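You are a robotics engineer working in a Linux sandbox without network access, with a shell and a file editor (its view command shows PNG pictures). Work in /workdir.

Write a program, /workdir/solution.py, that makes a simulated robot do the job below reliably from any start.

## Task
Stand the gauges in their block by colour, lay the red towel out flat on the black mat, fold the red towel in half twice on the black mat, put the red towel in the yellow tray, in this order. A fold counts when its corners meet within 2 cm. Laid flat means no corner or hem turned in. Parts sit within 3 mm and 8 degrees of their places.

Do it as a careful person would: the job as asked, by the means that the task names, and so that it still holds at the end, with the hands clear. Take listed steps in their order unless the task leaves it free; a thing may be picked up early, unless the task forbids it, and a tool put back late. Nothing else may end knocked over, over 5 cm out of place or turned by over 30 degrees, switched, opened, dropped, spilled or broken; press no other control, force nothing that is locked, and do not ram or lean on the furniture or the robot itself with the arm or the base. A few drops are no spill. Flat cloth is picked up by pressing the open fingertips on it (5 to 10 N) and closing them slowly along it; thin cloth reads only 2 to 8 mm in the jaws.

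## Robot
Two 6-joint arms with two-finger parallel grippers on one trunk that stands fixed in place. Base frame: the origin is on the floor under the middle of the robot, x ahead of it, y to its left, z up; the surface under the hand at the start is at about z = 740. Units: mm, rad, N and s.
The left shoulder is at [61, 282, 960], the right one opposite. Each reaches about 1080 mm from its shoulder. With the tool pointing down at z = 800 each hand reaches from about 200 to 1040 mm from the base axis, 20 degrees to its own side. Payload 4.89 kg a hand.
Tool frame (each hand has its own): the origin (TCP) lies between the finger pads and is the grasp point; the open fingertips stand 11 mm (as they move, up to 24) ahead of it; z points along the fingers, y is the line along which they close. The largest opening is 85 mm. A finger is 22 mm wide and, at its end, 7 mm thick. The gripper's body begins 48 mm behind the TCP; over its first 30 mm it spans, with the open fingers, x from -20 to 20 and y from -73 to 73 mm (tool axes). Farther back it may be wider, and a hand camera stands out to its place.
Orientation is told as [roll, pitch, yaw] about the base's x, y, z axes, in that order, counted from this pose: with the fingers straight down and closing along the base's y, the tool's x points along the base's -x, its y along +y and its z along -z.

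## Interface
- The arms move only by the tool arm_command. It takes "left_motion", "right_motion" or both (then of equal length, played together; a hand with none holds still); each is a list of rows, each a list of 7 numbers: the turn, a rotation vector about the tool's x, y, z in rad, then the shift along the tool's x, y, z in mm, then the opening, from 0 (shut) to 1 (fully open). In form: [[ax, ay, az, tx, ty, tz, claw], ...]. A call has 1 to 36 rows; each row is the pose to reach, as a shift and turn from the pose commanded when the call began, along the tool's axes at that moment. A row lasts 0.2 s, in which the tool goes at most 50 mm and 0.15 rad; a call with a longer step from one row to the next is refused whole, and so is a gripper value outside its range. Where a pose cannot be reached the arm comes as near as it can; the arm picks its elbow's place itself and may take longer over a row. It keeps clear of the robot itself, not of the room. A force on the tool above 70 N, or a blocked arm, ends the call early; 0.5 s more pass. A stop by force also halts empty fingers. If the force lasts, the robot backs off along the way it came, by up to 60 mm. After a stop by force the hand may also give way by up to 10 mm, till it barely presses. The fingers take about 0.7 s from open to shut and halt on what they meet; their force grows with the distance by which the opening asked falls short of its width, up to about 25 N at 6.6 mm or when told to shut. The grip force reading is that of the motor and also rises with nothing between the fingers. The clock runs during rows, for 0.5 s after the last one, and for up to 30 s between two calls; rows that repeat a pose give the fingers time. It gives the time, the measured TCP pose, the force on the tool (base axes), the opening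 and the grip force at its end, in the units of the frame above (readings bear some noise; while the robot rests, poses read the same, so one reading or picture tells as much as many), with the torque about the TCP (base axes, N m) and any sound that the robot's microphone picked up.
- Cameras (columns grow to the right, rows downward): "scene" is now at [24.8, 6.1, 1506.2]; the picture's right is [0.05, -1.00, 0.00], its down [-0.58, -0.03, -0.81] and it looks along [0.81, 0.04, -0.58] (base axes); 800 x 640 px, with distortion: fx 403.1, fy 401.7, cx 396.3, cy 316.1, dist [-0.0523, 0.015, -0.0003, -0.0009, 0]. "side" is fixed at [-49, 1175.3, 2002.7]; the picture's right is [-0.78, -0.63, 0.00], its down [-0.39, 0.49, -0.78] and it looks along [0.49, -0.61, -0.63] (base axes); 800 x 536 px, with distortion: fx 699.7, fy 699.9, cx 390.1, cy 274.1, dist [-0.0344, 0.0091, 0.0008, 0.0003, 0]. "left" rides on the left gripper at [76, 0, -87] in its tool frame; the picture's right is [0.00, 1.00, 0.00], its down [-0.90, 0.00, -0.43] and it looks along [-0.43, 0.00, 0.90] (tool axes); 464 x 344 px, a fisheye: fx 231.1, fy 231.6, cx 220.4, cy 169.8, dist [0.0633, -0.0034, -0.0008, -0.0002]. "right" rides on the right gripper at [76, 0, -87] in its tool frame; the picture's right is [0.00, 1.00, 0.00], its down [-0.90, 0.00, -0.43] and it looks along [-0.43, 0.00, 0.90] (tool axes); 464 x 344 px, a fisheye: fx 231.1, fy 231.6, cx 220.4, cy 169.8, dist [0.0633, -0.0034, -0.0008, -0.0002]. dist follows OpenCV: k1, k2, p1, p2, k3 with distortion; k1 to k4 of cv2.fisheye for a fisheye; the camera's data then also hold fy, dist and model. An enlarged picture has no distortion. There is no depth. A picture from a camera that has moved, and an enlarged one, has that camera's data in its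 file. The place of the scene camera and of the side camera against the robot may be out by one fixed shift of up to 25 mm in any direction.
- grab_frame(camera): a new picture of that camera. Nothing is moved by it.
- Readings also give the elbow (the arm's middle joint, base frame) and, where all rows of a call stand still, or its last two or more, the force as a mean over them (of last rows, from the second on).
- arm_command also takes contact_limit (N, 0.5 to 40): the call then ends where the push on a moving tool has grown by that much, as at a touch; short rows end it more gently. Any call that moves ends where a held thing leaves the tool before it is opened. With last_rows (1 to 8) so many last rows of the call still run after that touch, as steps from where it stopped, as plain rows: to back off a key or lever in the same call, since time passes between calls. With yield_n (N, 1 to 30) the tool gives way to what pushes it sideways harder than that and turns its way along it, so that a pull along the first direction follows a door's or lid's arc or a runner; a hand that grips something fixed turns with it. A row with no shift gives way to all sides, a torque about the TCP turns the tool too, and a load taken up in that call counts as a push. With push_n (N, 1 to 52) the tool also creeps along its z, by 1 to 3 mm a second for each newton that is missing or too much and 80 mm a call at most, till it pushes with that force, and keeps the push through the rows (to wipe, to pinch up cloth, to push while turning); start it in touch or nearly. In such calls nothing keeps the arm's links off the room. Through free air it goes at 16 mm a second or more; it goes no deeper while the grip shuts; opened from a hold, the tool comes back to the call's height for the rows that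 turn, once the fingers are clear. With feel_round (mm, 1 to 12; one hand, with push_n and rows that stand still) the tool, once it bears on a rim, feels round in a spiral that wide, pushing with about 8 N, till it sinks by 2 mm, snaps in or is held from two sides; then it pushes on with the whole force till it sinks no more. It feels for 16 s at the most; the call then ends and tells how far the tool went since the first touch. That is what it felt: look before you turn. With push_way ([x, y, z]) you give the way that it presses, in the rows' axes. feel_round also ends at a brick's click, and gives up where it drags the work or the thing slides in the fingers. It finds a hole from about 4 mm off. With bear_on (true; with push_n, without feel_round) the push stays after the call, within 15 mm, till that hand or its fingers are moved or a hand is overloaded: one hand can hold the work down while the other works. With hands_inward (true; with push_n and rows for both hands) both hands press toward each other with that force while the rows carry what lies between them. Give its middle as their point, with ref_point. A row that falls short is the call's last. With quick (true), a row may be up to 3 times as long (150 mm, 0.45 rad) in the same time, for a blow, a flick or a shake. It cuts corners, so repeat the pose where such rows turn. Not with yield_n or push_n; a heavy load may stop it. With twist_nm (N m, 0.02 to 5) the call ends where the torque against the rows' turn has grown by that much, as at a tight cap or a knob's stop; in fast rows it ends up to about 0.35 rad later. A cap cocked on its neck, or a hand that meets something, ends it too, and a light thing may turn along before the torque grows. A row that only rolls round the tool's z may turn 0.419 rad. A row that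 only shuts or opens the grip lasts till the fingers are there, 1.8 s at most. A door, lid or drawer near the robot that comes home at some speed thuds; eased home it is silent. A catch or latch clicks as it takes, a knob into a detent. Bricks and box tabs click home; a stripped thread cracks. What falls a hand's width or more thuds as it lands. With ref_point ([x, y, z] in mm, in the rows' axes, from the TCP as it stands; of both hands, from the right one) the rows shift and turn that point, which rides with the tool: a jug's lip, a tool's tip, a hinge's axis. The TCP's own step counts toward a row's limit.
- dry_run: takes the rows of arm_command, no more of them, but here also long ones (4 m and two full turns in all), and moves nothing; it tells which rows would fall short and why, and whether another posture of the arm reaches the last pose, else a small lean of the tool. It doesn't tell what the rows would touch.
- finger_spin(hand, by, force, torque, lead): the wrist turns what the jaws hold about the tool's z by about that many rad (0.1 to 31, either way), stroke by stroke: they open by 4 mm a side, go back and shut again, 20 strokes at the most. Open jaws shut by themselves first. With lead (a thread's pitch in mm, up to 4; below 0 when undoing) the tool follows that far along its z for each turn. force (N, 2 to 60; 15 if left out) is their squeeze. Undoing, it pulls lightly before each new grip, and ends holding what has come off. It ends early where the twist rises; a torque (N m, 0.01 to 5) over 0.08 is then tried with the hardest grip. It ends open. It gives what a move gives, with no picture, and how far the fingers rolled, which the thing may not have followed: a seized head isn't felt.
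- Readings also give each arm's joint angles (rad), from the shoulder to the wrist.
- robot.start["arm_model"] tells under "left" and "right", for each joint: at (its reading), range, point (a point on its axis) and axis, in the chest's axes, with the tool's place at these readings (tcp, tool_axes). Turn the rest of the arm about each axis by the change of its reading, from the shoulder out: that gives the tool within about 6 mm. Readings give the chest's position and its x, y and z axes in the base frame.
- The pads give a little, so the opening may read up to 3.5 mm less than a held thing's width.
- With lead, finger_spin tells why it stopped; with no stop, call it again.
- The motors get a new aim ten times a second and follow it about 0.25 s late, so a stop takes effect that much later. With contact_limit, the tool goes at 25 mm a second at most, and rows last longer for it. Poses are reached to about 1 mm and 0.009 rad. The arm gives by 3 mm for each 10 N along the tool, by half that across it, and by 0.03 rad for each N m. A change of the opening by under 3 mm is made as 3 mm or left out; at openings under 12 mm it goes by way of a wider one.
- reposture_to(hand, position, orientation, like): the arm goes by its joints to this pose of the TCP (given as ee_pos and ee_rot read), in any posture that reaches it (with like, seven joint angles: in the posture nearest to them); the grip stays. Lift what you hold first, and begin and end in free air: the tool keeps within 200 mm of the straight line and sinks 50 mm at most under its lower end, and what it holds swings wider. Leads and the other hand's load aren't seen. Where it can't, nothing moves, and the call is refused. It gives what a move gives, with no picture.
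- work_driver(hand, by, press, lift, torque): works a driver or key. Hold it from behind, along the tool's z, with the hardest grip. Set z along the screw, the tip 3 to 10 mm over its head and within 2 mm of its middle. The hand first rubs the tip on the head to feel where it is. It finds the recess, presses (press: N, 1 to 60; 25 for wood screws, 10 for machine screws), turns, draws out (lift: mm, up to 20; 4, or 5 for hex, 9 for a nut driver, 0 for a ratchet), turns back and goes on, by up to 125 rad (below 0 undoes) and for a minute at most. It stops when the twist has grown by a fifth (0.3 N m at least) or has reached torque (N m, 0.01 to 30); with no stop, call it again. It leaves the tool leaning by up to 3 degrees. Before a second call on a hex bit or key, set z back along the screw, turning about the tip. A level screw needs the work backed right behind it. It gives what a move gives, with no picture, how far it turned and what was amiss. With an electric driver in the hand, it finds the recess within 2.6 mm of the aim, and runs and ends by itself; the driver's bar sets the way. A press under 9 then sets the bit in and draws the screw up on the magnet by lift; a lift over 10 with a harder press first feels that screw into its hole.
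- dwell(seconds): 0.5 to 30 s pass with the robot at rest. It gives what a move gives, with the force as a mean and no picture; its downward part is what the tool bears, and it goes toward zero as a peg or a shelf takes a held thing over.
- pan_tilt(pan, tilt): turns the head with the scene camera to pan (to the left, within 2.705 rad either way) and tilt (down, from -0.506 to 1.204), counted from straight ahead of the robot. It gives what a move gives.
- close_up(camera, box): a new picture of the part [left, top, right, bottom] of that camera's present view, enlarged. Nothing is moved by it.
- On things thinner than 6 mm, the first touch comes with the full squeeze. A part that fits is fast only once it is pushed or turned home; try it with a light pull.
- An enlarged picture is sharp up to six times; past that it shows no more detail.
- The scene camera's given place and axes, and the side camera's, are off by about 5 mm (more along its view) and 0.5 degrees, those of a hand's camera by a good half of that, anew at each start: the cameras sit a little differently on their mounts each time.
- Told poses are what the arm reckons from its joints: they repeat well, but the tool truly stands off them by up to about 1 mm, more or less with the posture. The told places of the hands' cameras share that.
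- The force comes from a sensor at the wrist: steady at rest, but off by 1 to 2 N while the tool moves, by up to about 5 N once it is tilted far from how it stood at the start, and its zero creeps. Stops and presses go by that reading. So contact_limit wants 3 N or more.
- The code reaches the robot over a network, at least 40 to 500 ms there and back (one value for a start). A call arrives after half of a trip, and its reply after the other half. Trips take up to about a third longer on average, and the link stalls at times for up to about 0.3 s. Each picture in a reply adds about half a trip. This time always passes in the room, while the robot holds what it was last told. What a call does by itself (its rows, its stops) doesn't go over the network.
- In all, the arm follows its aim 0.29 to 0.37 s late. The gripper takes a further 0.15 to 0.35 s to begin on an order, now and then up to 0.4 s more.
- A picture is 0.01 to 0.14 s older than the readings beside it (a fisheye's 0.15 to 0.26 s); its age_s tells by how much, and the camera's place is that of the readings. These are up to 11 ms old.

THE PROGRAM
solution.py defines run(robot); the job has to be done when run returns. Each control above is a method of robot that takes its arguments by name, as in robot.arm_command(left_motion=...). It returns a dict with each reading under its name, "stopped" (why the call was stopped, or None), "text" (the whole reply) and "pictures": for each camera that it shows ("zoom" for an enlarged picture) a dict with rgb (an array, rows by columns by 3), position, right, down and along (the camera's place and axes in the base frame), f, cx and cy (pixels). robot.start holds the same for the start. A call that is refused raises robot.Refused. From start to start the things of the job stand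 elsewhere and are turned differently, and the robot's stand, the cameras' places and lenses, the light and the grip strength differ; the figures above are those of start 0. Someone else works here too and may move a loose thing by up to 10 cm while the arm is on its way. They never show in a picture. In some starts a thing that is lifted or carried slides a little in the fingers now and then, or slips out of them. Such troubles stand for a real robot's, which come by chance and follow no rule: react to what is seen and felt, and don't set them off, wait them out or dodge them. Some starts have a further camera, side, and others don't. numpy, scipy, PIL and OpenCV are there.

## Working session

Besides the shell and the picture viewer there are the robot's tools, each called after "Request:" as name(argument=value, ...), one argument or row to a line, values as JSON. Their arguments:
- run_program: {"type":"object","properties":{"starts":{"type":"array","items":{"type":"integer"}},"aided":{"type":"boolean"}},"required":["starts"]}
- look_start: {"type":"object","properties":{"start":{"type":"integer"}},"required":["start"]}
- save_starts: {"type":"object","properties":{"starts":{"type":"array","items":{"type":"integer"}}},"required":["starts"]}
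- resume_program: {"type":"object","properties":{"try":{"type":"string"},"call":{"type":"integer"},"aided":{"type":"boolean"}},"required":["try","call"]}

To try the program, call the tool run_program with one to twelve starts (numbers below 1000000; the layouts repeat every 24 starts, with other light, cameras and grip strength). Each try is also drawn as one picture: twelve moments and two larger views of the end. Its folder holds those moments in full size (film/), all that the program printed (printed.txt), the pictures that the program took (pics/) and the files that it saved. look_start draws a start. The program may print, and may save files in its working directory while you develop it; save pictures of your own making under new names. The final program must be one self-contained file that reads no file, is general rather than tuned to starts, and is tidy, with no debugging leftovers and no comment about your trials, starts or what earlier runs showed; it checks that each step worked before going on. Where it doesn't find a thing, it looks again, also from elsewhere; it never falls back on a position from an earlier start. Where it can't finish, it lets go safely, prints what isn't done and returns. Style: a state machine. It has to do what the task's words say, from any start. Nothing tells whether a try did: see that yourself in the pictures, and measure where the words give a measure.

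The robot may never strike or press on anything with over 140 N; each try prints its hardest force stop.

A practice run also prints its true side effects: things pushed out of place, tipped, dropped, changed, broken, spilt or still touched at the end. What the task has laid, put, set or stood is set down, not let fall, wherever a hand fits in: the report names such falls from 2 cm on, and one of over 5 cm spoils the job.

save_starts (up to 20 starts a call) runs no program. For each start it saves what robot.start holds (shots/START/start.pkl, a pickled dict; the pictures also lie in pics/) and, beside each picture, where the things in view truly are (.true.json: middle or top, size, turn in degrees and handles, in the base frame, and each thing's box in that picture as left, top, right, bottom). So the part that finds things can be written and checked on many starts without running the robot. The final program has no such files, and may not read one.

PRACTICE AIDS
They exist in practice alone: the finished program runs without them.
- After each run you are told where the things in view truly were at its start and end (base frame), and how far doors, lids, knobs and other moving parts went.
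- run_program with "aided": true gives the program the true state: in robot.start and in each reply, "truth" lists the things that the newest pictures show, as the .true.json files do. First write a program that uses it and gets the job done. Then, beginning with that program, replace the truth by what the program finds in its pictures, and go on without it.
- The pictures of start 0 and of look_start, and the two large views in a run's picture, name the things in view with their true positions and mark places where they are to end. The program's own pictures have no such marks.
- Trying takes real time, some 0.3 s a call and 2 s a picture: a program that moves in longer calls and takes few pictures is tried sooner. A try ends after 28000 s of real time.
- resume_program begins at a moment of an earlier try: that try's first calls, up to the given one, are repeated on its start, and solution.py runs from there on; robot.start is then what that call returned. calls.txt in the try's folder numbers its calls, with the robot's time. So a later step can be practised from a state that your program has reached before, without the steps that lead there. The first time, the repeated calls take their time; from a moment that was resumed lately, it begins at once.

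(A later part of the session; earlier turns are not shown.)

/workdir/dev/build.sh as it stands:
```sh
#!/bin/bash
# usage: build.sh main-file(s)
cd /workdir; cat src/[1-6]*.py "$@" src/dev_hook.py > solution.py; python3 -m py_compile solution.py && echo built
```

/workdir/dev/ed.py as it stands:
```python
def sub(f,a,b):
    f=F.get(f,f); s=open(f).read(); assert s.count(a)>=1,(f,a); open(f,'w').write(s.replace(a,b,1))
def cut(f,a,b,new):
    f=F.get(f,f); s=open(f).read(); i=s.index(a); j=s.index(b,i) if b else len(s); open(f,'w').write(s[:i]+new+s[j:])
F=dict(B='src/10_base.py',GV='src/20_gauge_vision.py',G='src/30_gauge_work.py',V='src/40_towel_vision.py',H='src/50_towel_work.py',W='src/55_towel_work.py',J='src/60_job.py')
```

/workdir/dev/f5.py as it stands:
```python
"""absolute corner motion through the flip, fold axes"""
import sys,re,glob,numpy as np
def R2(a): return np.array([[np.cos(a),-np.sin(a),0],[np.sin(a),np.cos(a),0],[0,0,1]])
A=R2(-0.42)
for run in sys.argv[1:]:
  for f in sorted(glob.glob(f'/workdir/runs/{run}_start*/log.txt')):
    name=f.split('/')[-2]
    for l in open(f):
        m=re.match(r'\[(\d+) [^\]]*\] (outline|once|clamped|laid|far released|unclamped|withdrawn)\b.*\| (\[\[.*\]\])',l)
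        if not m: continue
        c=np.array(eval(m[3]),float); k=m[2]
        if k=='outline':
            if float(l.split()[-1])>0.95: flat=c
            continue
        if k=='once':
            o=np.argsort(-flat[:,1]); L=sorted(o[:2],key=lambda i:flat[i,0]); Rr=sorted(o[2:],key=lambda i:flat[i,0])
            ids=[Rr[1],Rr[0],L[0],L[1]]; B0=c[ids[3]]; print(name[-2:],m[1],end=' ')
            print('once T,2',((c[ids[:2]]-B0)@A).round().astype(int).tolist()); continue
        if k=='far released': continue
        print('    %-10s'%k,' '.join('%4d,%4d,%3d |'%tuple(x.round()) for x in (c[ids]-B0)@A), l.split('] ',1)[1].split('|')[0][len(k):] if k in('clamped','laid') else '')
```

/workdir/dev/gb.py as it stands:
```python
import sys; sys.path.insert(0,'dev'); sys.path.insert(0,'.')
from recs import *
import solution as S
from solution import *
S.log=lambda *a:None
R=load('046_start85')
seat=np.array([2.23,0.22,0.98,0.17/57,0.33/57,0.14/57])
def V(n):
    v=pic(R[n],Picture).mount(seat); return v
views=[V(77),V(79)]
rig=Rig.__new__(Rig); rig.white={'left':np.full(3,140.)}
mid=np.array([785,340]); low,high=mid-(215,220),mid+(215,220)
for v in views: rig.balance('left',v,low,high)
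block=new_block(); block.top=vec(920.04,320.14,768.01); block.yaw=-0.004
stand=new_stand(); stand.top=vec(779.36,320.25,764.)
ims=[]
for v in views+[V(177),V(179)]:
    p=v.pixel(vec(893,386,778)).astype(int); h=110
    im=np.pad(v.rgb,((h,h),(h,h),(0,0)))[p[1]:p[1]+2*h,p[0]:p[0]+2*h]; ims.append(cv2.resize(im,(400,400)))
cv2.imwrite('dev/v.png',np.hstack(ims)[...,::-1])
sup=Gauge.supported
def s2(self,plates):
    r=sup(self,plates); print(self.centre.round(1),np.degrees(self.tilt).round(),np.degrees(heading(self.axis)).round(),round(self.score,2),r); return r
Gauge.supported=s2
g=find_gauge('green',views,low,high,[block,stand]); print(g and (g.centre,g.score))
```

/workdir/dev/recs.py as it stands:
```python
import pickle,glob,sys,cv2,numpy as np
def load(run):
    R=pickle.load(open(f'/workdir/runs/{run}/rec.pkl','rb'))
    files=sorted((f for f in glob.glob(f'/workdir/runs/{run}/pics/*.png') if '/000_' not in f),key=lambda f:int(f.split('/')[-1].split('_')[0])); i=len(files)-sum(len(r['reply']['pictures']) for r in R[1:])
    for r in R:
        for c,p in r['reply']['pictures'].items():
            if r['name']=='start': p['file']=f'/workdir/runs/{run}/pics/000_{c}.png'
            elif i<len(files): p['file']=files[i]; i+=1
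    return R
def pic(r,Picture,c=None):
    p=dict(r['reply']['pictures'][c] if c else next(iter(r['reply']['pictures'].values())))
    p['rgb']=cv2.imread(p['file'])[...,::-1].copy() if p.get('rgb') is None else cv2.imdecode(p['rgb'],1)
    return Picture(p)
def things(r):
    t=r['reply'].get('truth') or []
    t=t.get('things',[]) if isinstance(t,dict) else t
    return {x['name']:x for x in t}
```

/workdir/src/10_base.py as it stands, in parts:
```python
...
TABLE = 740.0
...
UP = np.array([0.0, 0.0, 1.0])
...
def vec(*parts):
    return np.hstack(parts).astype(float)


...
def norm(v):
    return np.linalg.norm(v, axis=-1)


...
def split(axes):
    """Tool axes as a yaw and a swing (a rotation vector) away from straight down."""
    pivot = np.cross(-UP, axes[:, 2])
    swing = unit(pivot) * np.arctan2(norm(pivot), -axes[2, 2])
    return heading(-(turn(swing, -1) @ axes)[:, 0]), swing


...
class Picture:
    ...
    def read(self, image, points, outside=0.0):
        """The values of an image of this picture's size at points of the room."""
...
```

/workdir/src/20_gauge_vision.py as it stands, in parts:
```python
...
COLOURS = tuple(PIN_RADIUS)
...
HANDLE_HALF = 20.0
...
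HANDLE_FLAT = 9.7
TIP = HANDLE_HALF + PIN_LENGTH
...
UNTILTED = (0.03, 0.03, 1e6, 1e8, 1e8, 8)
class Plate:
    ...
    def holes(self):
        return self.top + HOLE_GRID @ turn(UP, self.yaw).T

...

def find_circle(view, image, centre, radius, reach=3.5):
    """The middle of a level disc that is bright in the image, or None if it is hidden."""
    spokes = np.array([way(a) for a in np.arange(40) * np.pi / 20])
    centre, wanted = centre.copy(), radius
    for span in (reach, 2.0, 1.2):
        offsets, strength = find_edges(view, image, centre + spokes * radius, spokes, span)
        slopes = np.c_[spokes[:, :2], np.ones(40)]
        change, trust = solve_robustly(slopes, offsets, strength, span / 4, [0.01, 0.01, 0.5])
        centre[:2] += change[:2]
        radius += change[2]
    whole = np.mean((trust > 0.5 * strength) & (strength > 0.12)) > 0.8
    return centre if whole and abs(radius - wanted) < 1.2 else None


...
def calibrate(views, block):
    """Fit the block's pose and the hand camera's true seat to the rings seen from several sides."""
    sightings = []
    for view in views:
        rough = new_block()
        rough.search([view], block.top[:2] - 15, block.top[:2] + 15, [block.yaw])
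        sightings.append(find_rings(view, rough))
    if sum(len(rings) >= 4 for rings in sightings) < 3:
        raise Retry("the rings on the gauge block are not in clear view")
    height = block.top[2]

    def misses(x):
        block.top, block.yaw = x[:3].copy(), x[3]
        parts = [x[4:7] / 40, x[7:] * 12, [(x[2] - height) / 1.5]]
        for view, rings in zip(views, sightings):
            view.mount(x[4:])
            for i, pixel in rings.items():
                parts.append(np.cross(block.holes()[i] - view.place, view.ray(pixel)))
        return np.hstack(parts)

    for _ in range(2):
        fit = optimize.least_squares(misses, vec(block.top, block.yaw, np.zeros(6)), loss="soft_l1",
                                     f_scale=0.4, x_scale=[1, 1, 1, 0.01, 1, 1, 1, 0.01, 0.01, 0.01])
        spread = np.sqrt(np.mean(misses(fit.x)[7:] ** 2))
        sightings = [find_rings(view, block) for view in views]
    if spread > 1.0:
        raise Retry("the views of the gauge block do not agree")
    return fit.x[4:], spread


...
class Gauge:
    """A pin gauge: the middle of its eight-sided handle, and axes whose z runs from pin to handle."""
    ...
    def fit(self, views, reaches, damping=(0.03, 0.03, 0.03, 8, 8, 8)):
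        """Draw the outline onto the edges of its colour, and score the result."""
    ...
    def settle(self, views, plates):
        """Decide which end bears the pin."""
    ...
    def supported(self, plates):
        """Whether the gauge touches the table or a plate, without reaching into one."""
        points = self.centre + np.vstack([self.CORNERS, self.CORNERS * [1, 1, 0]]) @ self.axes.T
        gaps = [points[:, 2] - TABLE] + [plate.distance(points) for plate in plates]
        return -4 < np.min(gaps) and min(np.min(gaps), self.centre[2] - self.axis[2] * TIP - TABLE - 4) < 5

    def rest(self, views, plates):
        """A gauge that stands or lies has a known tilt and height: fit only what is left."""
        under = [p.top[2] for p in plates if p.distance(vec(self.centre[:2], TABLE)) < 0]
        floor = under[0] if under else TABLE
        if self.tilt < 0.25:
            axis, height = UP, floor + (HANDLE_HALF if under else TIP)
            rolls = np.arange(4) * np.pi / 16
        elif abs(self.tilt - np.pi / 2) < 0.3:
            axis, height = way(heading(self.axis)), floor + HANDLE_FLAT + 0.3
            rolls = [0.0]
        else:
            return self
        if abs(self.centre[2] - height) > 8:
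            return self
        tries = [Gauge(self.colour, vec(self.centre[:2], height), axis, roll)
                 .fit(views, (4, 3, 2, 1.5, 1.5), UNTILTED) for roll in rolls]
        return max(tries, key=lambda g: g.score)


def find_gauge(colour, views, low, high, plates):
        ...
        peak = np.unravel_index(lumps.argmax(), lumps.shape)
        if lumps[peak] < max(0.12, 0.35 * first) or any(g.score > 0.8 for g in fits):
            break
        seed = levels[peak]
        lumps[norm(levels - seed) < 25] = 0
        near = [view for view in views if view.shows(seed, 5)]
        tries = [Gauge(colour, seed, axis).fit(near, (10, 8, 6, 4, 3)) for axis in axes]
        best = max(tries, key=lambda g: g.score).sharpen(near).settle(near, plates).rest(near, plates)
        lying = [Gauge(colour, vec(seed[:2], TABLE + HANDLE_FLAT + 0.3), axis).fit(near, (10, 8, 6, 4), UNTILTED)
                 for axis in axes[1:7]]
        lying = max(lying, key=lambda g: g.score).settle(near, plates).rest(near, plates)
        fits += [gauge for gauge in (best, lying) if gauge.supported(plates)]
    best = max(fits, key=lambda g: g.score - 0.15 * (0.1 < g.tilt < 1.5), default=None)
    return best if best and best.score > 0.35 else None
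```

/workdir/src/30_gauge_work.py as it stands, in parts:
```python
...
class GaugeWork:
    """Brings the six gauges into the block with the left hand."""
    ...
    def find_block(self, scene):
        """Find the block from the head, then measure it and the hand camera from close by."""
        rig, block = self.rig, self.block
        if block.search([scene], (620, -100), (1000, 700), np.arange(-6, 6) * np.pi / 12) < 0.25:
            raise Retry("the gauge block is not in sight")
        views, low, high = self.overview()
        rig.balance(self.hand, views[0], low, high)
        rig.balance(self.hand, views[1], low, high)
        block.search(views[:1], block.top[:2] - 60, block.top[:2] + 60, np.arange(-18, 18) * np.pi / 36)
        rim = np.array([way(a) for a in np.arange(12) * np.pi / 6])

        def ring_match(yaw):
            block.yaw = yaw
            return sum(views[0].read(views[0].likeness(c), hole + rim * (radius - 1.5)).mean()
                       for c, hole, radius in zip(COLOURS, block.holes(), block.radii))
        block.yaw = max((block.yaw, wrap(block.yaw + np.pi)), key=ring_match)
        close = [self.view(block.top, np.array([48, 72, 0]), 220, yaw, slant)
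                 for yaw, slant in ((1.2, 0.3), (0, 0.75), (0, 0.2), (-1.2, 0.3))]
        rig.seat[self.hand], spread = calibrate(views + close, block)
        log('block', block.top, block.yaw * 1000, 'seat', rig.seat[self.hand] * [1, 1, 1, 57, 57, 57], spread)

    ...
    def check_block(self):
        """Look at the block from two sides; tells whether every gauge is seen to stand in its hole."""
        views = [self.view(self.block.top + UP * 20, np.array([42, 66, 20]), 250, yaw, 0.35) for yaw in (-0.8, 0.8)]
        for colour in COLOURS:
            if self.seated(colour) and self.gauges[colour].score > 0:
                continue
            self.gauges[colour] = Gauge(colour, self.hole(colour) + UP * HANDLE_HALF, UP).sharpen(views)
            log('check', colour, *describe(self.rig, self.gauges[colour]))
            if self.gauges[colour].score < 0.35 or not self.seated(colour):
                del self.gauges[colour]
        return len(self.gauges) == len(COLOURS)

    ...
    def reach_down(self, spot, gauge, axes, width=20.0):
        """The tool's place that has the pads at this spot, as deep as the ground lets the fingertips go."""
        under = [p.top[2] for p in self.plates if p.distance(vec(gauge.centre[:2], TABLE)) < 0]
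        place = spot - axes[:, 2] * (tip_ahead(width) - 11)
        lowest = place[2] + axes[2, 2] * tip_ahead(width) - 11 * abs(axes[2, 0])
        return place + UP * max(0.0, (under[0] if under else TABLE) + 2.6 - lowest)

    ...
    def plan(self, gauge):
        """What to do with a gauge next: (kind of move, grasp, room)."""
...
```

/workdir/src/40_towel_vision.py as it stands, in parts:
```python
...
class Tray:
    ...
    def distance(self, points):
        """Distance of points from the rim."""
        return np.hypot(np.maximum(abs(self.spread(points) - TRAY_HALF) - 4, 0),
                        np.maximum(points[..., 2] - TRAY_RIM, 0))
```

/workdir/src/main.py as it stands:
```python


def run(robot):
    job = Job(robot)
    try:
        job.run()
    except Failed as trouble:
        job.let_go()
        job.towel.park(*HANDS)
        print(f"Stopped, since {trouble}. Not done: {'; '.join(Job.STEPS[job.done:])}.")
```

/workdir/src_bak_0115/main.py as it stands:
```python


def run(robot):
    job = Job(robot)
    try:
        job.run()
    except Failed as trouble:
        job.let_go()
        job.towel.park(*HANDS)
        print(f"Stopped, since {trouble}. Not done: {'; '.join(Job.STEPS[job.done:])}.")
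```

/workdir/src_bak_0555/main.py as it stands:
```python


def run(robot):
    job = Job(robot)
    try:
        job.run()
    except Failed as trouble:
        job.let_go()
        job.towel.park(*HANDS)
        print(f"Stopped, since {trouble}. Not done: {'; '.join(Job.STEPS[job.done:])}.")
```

View /workdir/dev/v.png

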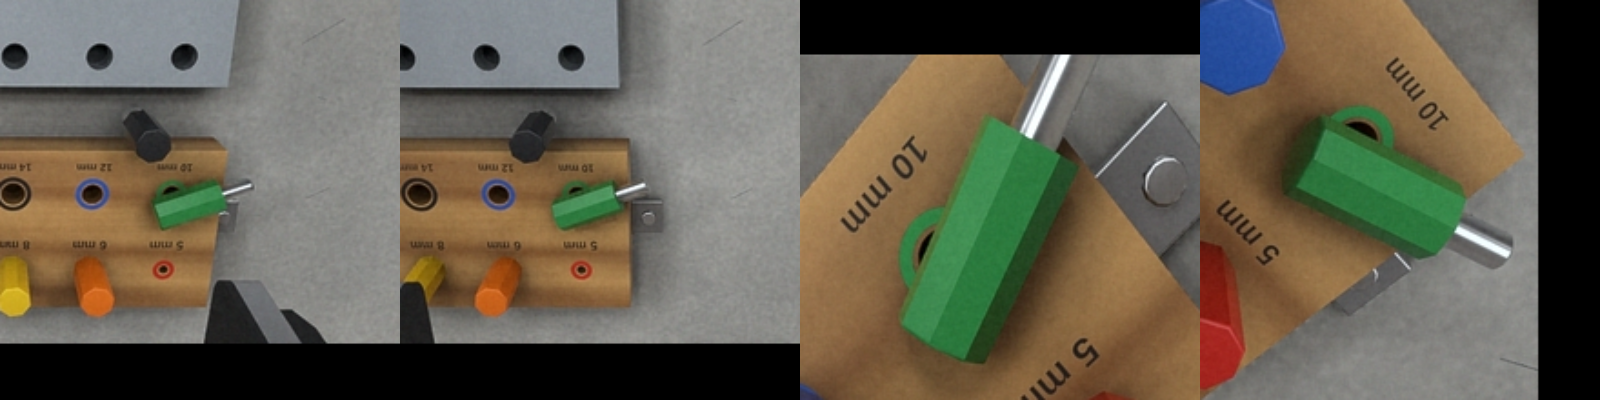

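```bash
cd /workdir; cp -r src src_bak_0715; cat > /tmp/e.py <<'E'
exec(open('dev/ed.py').read())
sub('GV','''def find_circle(view''','''def floor_under(point, plates):
    """The height of the plate below a point, or else that of the table."""
    return max([TABLE] + [plate.top[2] for plate in plates if plate.distance(vec(point[:2], TABLE)) < 0])


def find_circle(view''')
sub('GV','''        under = [p.top[2] for p in plates if p.distance(vec(self.centre[:2], TABLE)) < 0]
        floor = under[0] if under else TABLE
''','''        floor = floor_under(self.centre, plates)
''')
sub('GV','(HANDLE_HALF if under else TIP)','(HANDLE_HALF if floor > TABLE else TIP)')
sub('GV','''        lying = [Gauge(colour, vec(seed[:2], TABLE + HANDLE_FLAT + 0.3), axis).fit(near, (10, 8, 6, 4), UNTILTED)
                 for axis in axes[1:7]]
        lying = max(lying, key=lambda g: g.score).settle(near, plates).rest(near, plates)
        fits += [gauge for gauge in (best, lying) if gauge.supported(plates)]
''','''        found = [best]
        for floor in {TABLE, floor_under(seed, plates)}:
            tries = [Gauge(colour, vec(seed[:2], floor + HANDLE_FLAT + 0.3), axis).fit(near, (10, 8, 6, 4), UNTILTED)
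                     for axis in axes[1:7]]
            found.append(max(tries, key=lambda g: g.score).settle(near, plates).rest(near, plates))
        fits += [gauge for gauge in found if gauge.supported(plates)]
''')
sub('G','''        under = [p.top[2] for p in self.plates if p.distance(vec(gauge.centre[:2], TABLE)) < 0]
''','')
sub('G','(under[0] if under else TABLE) + 2.6','floor_under(gauge.centre, self.plates) + 2.6')
sub('G','self.gauges[colour].score < 0.35','self.gauges[colour].score < 0.62')
sub('GV','    return fit.x[4:], spread','    return fit.x[4:]')
sub('G','rig.seat[self.hand], spread = calibrate','rig.seat[self.hand] = calibrate')
sub('G',"[1, 1, 1, 57, 57, 57], spread)","[1, 1, 1, 57, 57, 57])")
E
python3 /tmp/e.py; dev/build.sh src/main.py; cat >> dev/gb.py <<'E'
W=GaugeWork(None); W.block,W.stand=block,stand
W.gauges={'green':g}
for i,c in enumerate(COLOURS):
    if c!='green': W.gauges[c]=Gauge(c,block.holes()[i]+UP*20,UP)
k,gr,room=W.plan(g); print(k,room,gr and (gr.place,gr.opening,np.degrees(split(gr.axes)[0]),np.degrees(norm(split(gr.axes)[1]))), g.axis)
E
python3 dev/gb.py
```

```text
built
[895.6 376.4 777.9] 60.0 123.0 0.9 False
[893.5 378.  778. ] 90.0 -70.0 0.62 True
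[905.9 386.5 750. ] 90.0 -80.0 0.47 False
[895.7 376.5 777.9] 60.0 124.0 0.9 False
[893.4 378.  778. ] 90.0 -70.0 0.62 True
[903.4 385.  750. ] 90.0 -72.0 0.36 False
(array([893.45037239, 377.98146043, 778.00999945]), 0.6192179918289185)
raise 3.5893544403176385 (array([896.46621272, 369.56255032, 797.16349991]), 36.0, np.float64(109.70865037713125), np.float64(22.000016603544204)) [ 3.37237396e-01 -9.41419640e-01 -2.89787539e-07]
```

```bash
cd /workdir; cat dev/f7.py; echo ------; cat dev/f8.py; python3 dev/f7.py 046_ | cut -c1-220 | head -70
```

```text
"""history of each final corner's (inward shift, z) through the flat stage"""
import sys,re,glob,numpy as np
for run in sys.argv[1:]:
  for f in sorted(glob.glob(f'/workdir/runs/{run}*/log.txt')):
    name=f.split('/')[-2]; H=[]; st=''; gap=''
    for l in open(f):
        m=re.search(r'STATE (\w+)',l)
        if m and m[1]!='judge_towel': st=m[1]
        m=re.match(r'\[(\d+) [^\]]*\] outline left .*\| (\[\[.*\]\]) ([\d.]+)',l)
        if m and st in('lay_towel','smooth_towel','turn_out_corners'): H.append([st[:4],m[1],np.array(eval(m[2]),float),float(m[3]),''])
        m=re.search(r'\] quad .* gap (\[[^\]]*\])',l)
        if m and H: H[-1][4]=m[1]
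        if 'STATE fold_once' in l: break
    if not H: continue
    flat=H[-1][2]; o=np.argsort(-flat[:,1]); L=sorted(o[:2],key=lambda i:flat[i,0]); Rr=sorted(o[2:],key=lambda i:flat[i,0]); ids=[Rr[1],Rr[0],L[0],L[1]]
    print(name[-2:],'own',ids,' ; '.join('%s %s'%(h[0],'/'.join('%d'%z for z in h[2][ids,2]-743)) for h in H[-6:]),'| gaps B32T',H[-1][4],'diag T3 %.0f 2B %.0f'%(np.linalg.norm((flat[ids[0]]-flat[ids[2]])[:2]),np.linalg.norm((flat[ids[1]]-flat[ids[3]])[:2])))
------
"""which own corners were pinched before the first fold; final roles"""
import sys,re,glob,numpy as np
for run in sys.argv[1:]:
  for f in sorted(glob.glob(f'/workdir/runs/{run}*/log.txt')):
    name=f.split('/')[-2]; s=''; st=''; flat=None
    for l in open(f):
        m=re.search(r'STATE (\w+)',l)
        if m and m[1]!='judge_towel': st=m[1]
        if 'STATE fold_once' in l: break
        m=re.match(r'\[(\d+) [^\]]*\] (outline|pinched|stretched)\b.*\| (\[\[.*\]\])',l)
        if not m: continue
        c=np.array(eval(m[3]),float)
        if m[2]=='pinched':
            for h,t,w in re.findall(r"\('(\w+)', array\((\[.*?\])\), ([\d.]+)\)",l):
                d=np.linalg.norm((c-eval(t))[:,:2],axis=1); k=d.argmin(); s+=' %s%s'%(h[0].upper(),k if d[k]<45 else '-')+('x' if float(w)<0.5 else '')
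        if m[2]=='outline':
            flat=c
            if st=='lay_towel': s+=' lay(%s)'%'/'.join('%d'%z for z in c[:,2]-743)
    if flat is None: continue
    o=np.argsort(-flat[:,1]); L=sorted(o[:2],key=lambda i:flat[i,0]); Rr=sorted(o[2:],key=lambda i:flat[i,0])
    print(name[-2:],s,'| T=%d'%Rr[1],'/'.join('%d'%z for z in flat[:,2]-743))
79 own [np.int64(3), np.int64(0), np.int64(1), np.int64(2)] lay_ 14/0/0/0 ; smoo 13/0/4/0 | gaps B32T [2.,2.,5.,3.] diag T3 450 2B 460
81 own [np.int64(3), np.int64(0), np.int64(1), np.int64(2)] lay_ 4/11/6/0 ; smoo 2/0/6/0 ; lay_ 8/8/-2/0 ; smoo 7/0/4/0 ; turn 7/0/4/0 | gaps B32T [2.,4.,3.,1.] diag T3 457 2B 462
83 own [np.int64(2), np.int64(1), np.int64(0), np.int64(3)] lay_ 0/0/0/0 ; smoo 0/0/0/0 | gaps B32T [6.,3.,1.,1.] diag T3 460 2B 462
84 own [np.int64(3), np.int64(2), np.int64(1), np.int64(0)] smoo 0/2/0/4 ; smoo 0/2/0/3 ; lay_ 18/6/0/0 ; smoo 12/0/0/0 ; turn 13/0/0/0 ; turn 13/0/0/0 | gaps B32T [2.,4.,5.,3.] diag T3 452 2B 456
85 own [np.int64(2), np.int64(1), np.int64(0), np.int64(3)] lay_ 0/0/0/0 ; lay_ 0/0/0/0 ; smoo 0/0/0/0 ; smoo 0/0/0/0 | gaps B32T [1.,4.,3.,3.] diag T3 460 2B 456
86 own [np.int64(3), np.int64(0), np.int64(1), np.int64(2)] lay_ 14/4/0/0 ; smoo 11/5/1/0 ; turn 14/5/0/0 | gaps B32T [1.,4.,3.,1.] diag T3 445 2B 461
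87 own [np.int64(0), np.int64(3), np.int64(2), np.int64(1)] lay_ 8/0/3/1 ; smoo 6/0/0/1 | gaps B32T [2.,5.,2.,1.] diag T3 459 2B 453
88 own [np.int64(1), np.int64(2), np.int64(3), np.int64(0)] lay_ 3/1/0/0 ; smoo 3/0/3/0 ; lay_ 0/0/0/0 ; smoo 0/0/0/0 | gaps B32T [2.,4.,3.,2.] diag T3 458 2B 464
89 own [np.int64(0), np.int64(3), np.int64(2), np.int64(1)] lay_ 0/0/1/6 ; smoo 0/0/0/2 ; smoo 0/0/0/4 | gaps B32T [0.,5.,2.,3.] diag T3 454 2B 464
90 own [np.int64(0), np.int64(1), np.int64(2), np.int64(3)] lay_ 0/0/0/17 ; smoo 0/1/0/11 ; turn 0/1/0/18 | gaps B32T [3.,4.,4.,4.] diag T3 451 2B 449
91 own [np.int64(1), np.int64(2), np.int64(3), np.int64(0)] smoo 0/0/0/8 ; smoo 0/0/0/8 ; smoo 0/0/0/8 ; lay_ 6/10/13/0 ; smoo 4/7/9/0 ; turn 4/7/11/0 | gaps B32T [5.,4.,4.,2.] diag T3 449 2B 454
92 own [np.int64(0), np.int64(3), np.int64(2), np.int64(1)] lay_ 4/0/0/0 ; smoo 7/0/0/0 | gaps B32T [2.,5.,1.,2.] diag T3 460 2B 458
```

```bash
cd /workdir; python3 dev/f8.py 046_ 045_ 043_ | cut -c1-260
```

```text
79  R- R2 R0 L- L1 lay(0/0/0/14) | T=3 0/4/0/13
81  R- R1 R3 L- L0 lay(11/6/0/4) L1 R0 lay(8/-2/0/8) | T=3 0/4/0/7
83  R- R1 L- L0 lay(0/0/0/0) | T=2 0/0/0/0
84  R3 R1 L- L2 lay(4/12/6/0) L3 R2 lay(5/0/1/0) R2 L- L1 lay(0/0/6/18) | T=3 0/0/0/13
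85  R3 R1 L- L0 lay(0/0/0/0) L3 R2 lay(0/0/0/0) | T=2 0/0/0/0
86  R3 R0 L- L1 lay(4/0/0/14) | T=3 5/0/0/14
87  R3 L- L2 lay(8/1/3/0) | T=0 6/1/0/0
88  R3 R1 L- L2 lay(0/3/1/0) L3 R2 lay(0/0/0/0) | T=1 0/0/0/0
89  R3 R1 R3 L- L2 lay(0/6/1/0) | T=0 0/4/0/0
90  R3 R1 L0 L2 lay(0/0/0/17) | T=0 0/1/0/18
91  R3 R1 L- L2 lay(0/0/0/16) R1 R3 L- L2 lay(10/0/0/15) L1 R2 lay(7/0/-2/0) R2 L0 L3 lay(0/6/10/13) | T=1 0/4/7/11
92  R3 L- L2 lay(4/0/0/0) | T=0 7/0/0/0
72  R3 R1 R3 L- L0 lay(0/0/13/5) L1 R0 lay(0/0/9/0) | T=3 0/0/10/0
73  R2 R0 R2 L1 L3 lay(0/10/9/3) | T=1 0/10/5/12
74  R- R1 R3 L- L0 lay(3/0/9/0) | T=2 1/0/8/0
75  R3 R1 R3 L- L2 lay(4/7/3/2) L1 R0 lay(2/2/0/6) | T=0 1/9/0/0
76  R3 R1 R3 L- L2 lay(0/0/0/0) | T=0 0/0/0/6
77  R3 R1 R3 L- L2 lay(0/0/0/7) R0 R2 L- L1 lay(0/0/0/0) R2 L- L1 lay(0/13/0/0) | T=3 0/11/3/0
78  R- R0 R2 L3 L3 lay(0/0/0/20) R0 L- L3 lay(2/0/5/-2) L3 R0 lay(2/0/1/0) L3 R0 lay(0/0/0/0) L2 R1 lay(0/0/0/5) | T=1 0/0/2/6
79  R- R1x R- R1 L- L0 lay(0/0/7/0) | T=2 0/0/6/0
80  R3 L- L2 lay(4/1/0/0) | T=0 2/1/0/0
81  R2 R3 R2 R- R3 L- L2 lay(4/0/0/0) | T=0 1/0/0/0
82  R3 L- L2 lay(6/19/5/0) | T=0 5/12/0/0
93  R- R2 L0 L1 lay(0/4/0/0) | T=3 0/0/0/0
60  R3 L- L2 lay(6/2/0/0) | T=0 3/2/0/0
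61  R3 R1 R3 L2 L0 lay(6/7/0/3) | T=2 4/1/0/1
62  R- R1 R3 L- L0 lay(2/0/8/22) L3 R2 lay(0/0/1/-2) L3 R2 lay(1/0/0/0) L0 R1 lay(0/0/0/0) | T=1 0/0/0/0
63  R3 R1 L- L2 lay(0/3/4/1) L3 R0 lay(1/0/3/0) | T=0 0/0/1/2
64  R3 R1 R3 L- L2 lay(1/0/0/-1) | T=0 1/0/0/9
65  R3 L- L2 lay(4/1/0/0) | T=0 3/1/0/0
66  R3 R1 L- L0 lay(1/0/0/0) R1 L- L0 lay(0/0/7/0) R0 L- R3 R1 R0 R3 R0 R0 R2 R0 R1 R1 R1 R- R1 R3 R3 R1 R0 R3 R3 R1 | T=1 -10/11/2/3
67  R3 R1 L- L0 lay(2/0/0/0) | T=2 2/0/0/0
68  R3 L- L2 lay(4/0/0/0) | T=0 6/0/0/0
70  R- R1 R3 R1 L- L0 lay(8/0/4/0) | T=2 0/0/5/0
71  R-x R- R1 L- L0 lay(0/0/10/0) R0 L- L1 lay(21/0/0/16) | T=3 1/5/0/18
```

```bash
cd /workdir; cat dev/f3.py | head -30; python3 dev/f3.py 046_ | cut -c1-250; python3 dev/f5.py 046_ | cut -c1-250 | head -40
```

```text
"""layer offsets in the packet's frame (ahead,left,up): T,2,3 against B"""
import sys,re,glob,numpy as np
sys.path[:0]=['/workdir','/workdir/dev']
import recs
def R2(a): return np.array([[np.cos(a),-np.sin(a),0],[np.sin(a),np.cos(a),0],[0,0,1]])
for run in sys.argv[1:]:
  for f in sorted(glob.glob(f'/workdir/runs/{run}_start*/log.txt')):
    ids=None; R=None; name=f.split('/')[-2]; flat=None
    for l in open(f):
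        m=re.match(r'\[(\d+) [^\]]*\] (outline|once|laid|withdrawn|regrip|at rim|in tray|twice)\b.*\| (\[\[.*\]\])',l)
        if not m: continue
        c=np.array(eval(m[3]),float); k=m[2]
        if k=='outline':
            if float(l.split()[-1])>0.95: flat=c
            continue
        if k=='once':
            o=np.argsort(-flat[:,1]); L=sorted(o[:2],key=lambda i:flat[i,0]); Rr=sorted(o[2:],key=lambda i:flat[i,0])  # near = top of fold 1
            ids=[Rr[1],Rr[0],L[0],L[1]]; A=R2(-0.42)
            print(name[-2:],m[1],'flat z',(flat[ids,2]-743).astype(int),'once L(3-B)',((c[ids[2]]-c[ids[3]])@A).round().astype(int),'R(2-T)',((c[ids[1]]-c[ids[0]])@A).round().astype(int)); continue
        if k in('laid','twice'): continue
        R=R or recs.load(name); n=int(m[1]); rep=R[n]['reply']
        extra=''
        if k!='withdrawn':
            tip=np.array(rep['right_ee_pos']); ax=__import__('scipy.spatial.transform',fromlist=['x']).Rotation.from_euler('xyz',rep['right_ee_rot']).as_matrix()@np.diag([-1,1,-1.])
            tip=tip+ax[:,2]*24; d=tip-c.mean(0); h=np.arctan2(d[1],d[0]); A=R2(h+np.pi/4); extra='head %.0f len %.0f w %.1f lean %.2f'%(np.degrees(h),np.hypot(*d[:2]),rep['right_grip_width'],np.arccos(-ax[2,2]))
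        d=(c[ids[:3]]-c[ids[3]])@A
        print('     %-9s'%k,' '.join('%3d,%3d,%2d |'%tuple(x.round()) for x in d),'up-low %3d,%3d'%tuple(((d[0]+d[1]-d[2])/2)[:2].round()),'e%2d'%np.linalg.norm(c[:,None]-c,axis=2).max(),extra)
```

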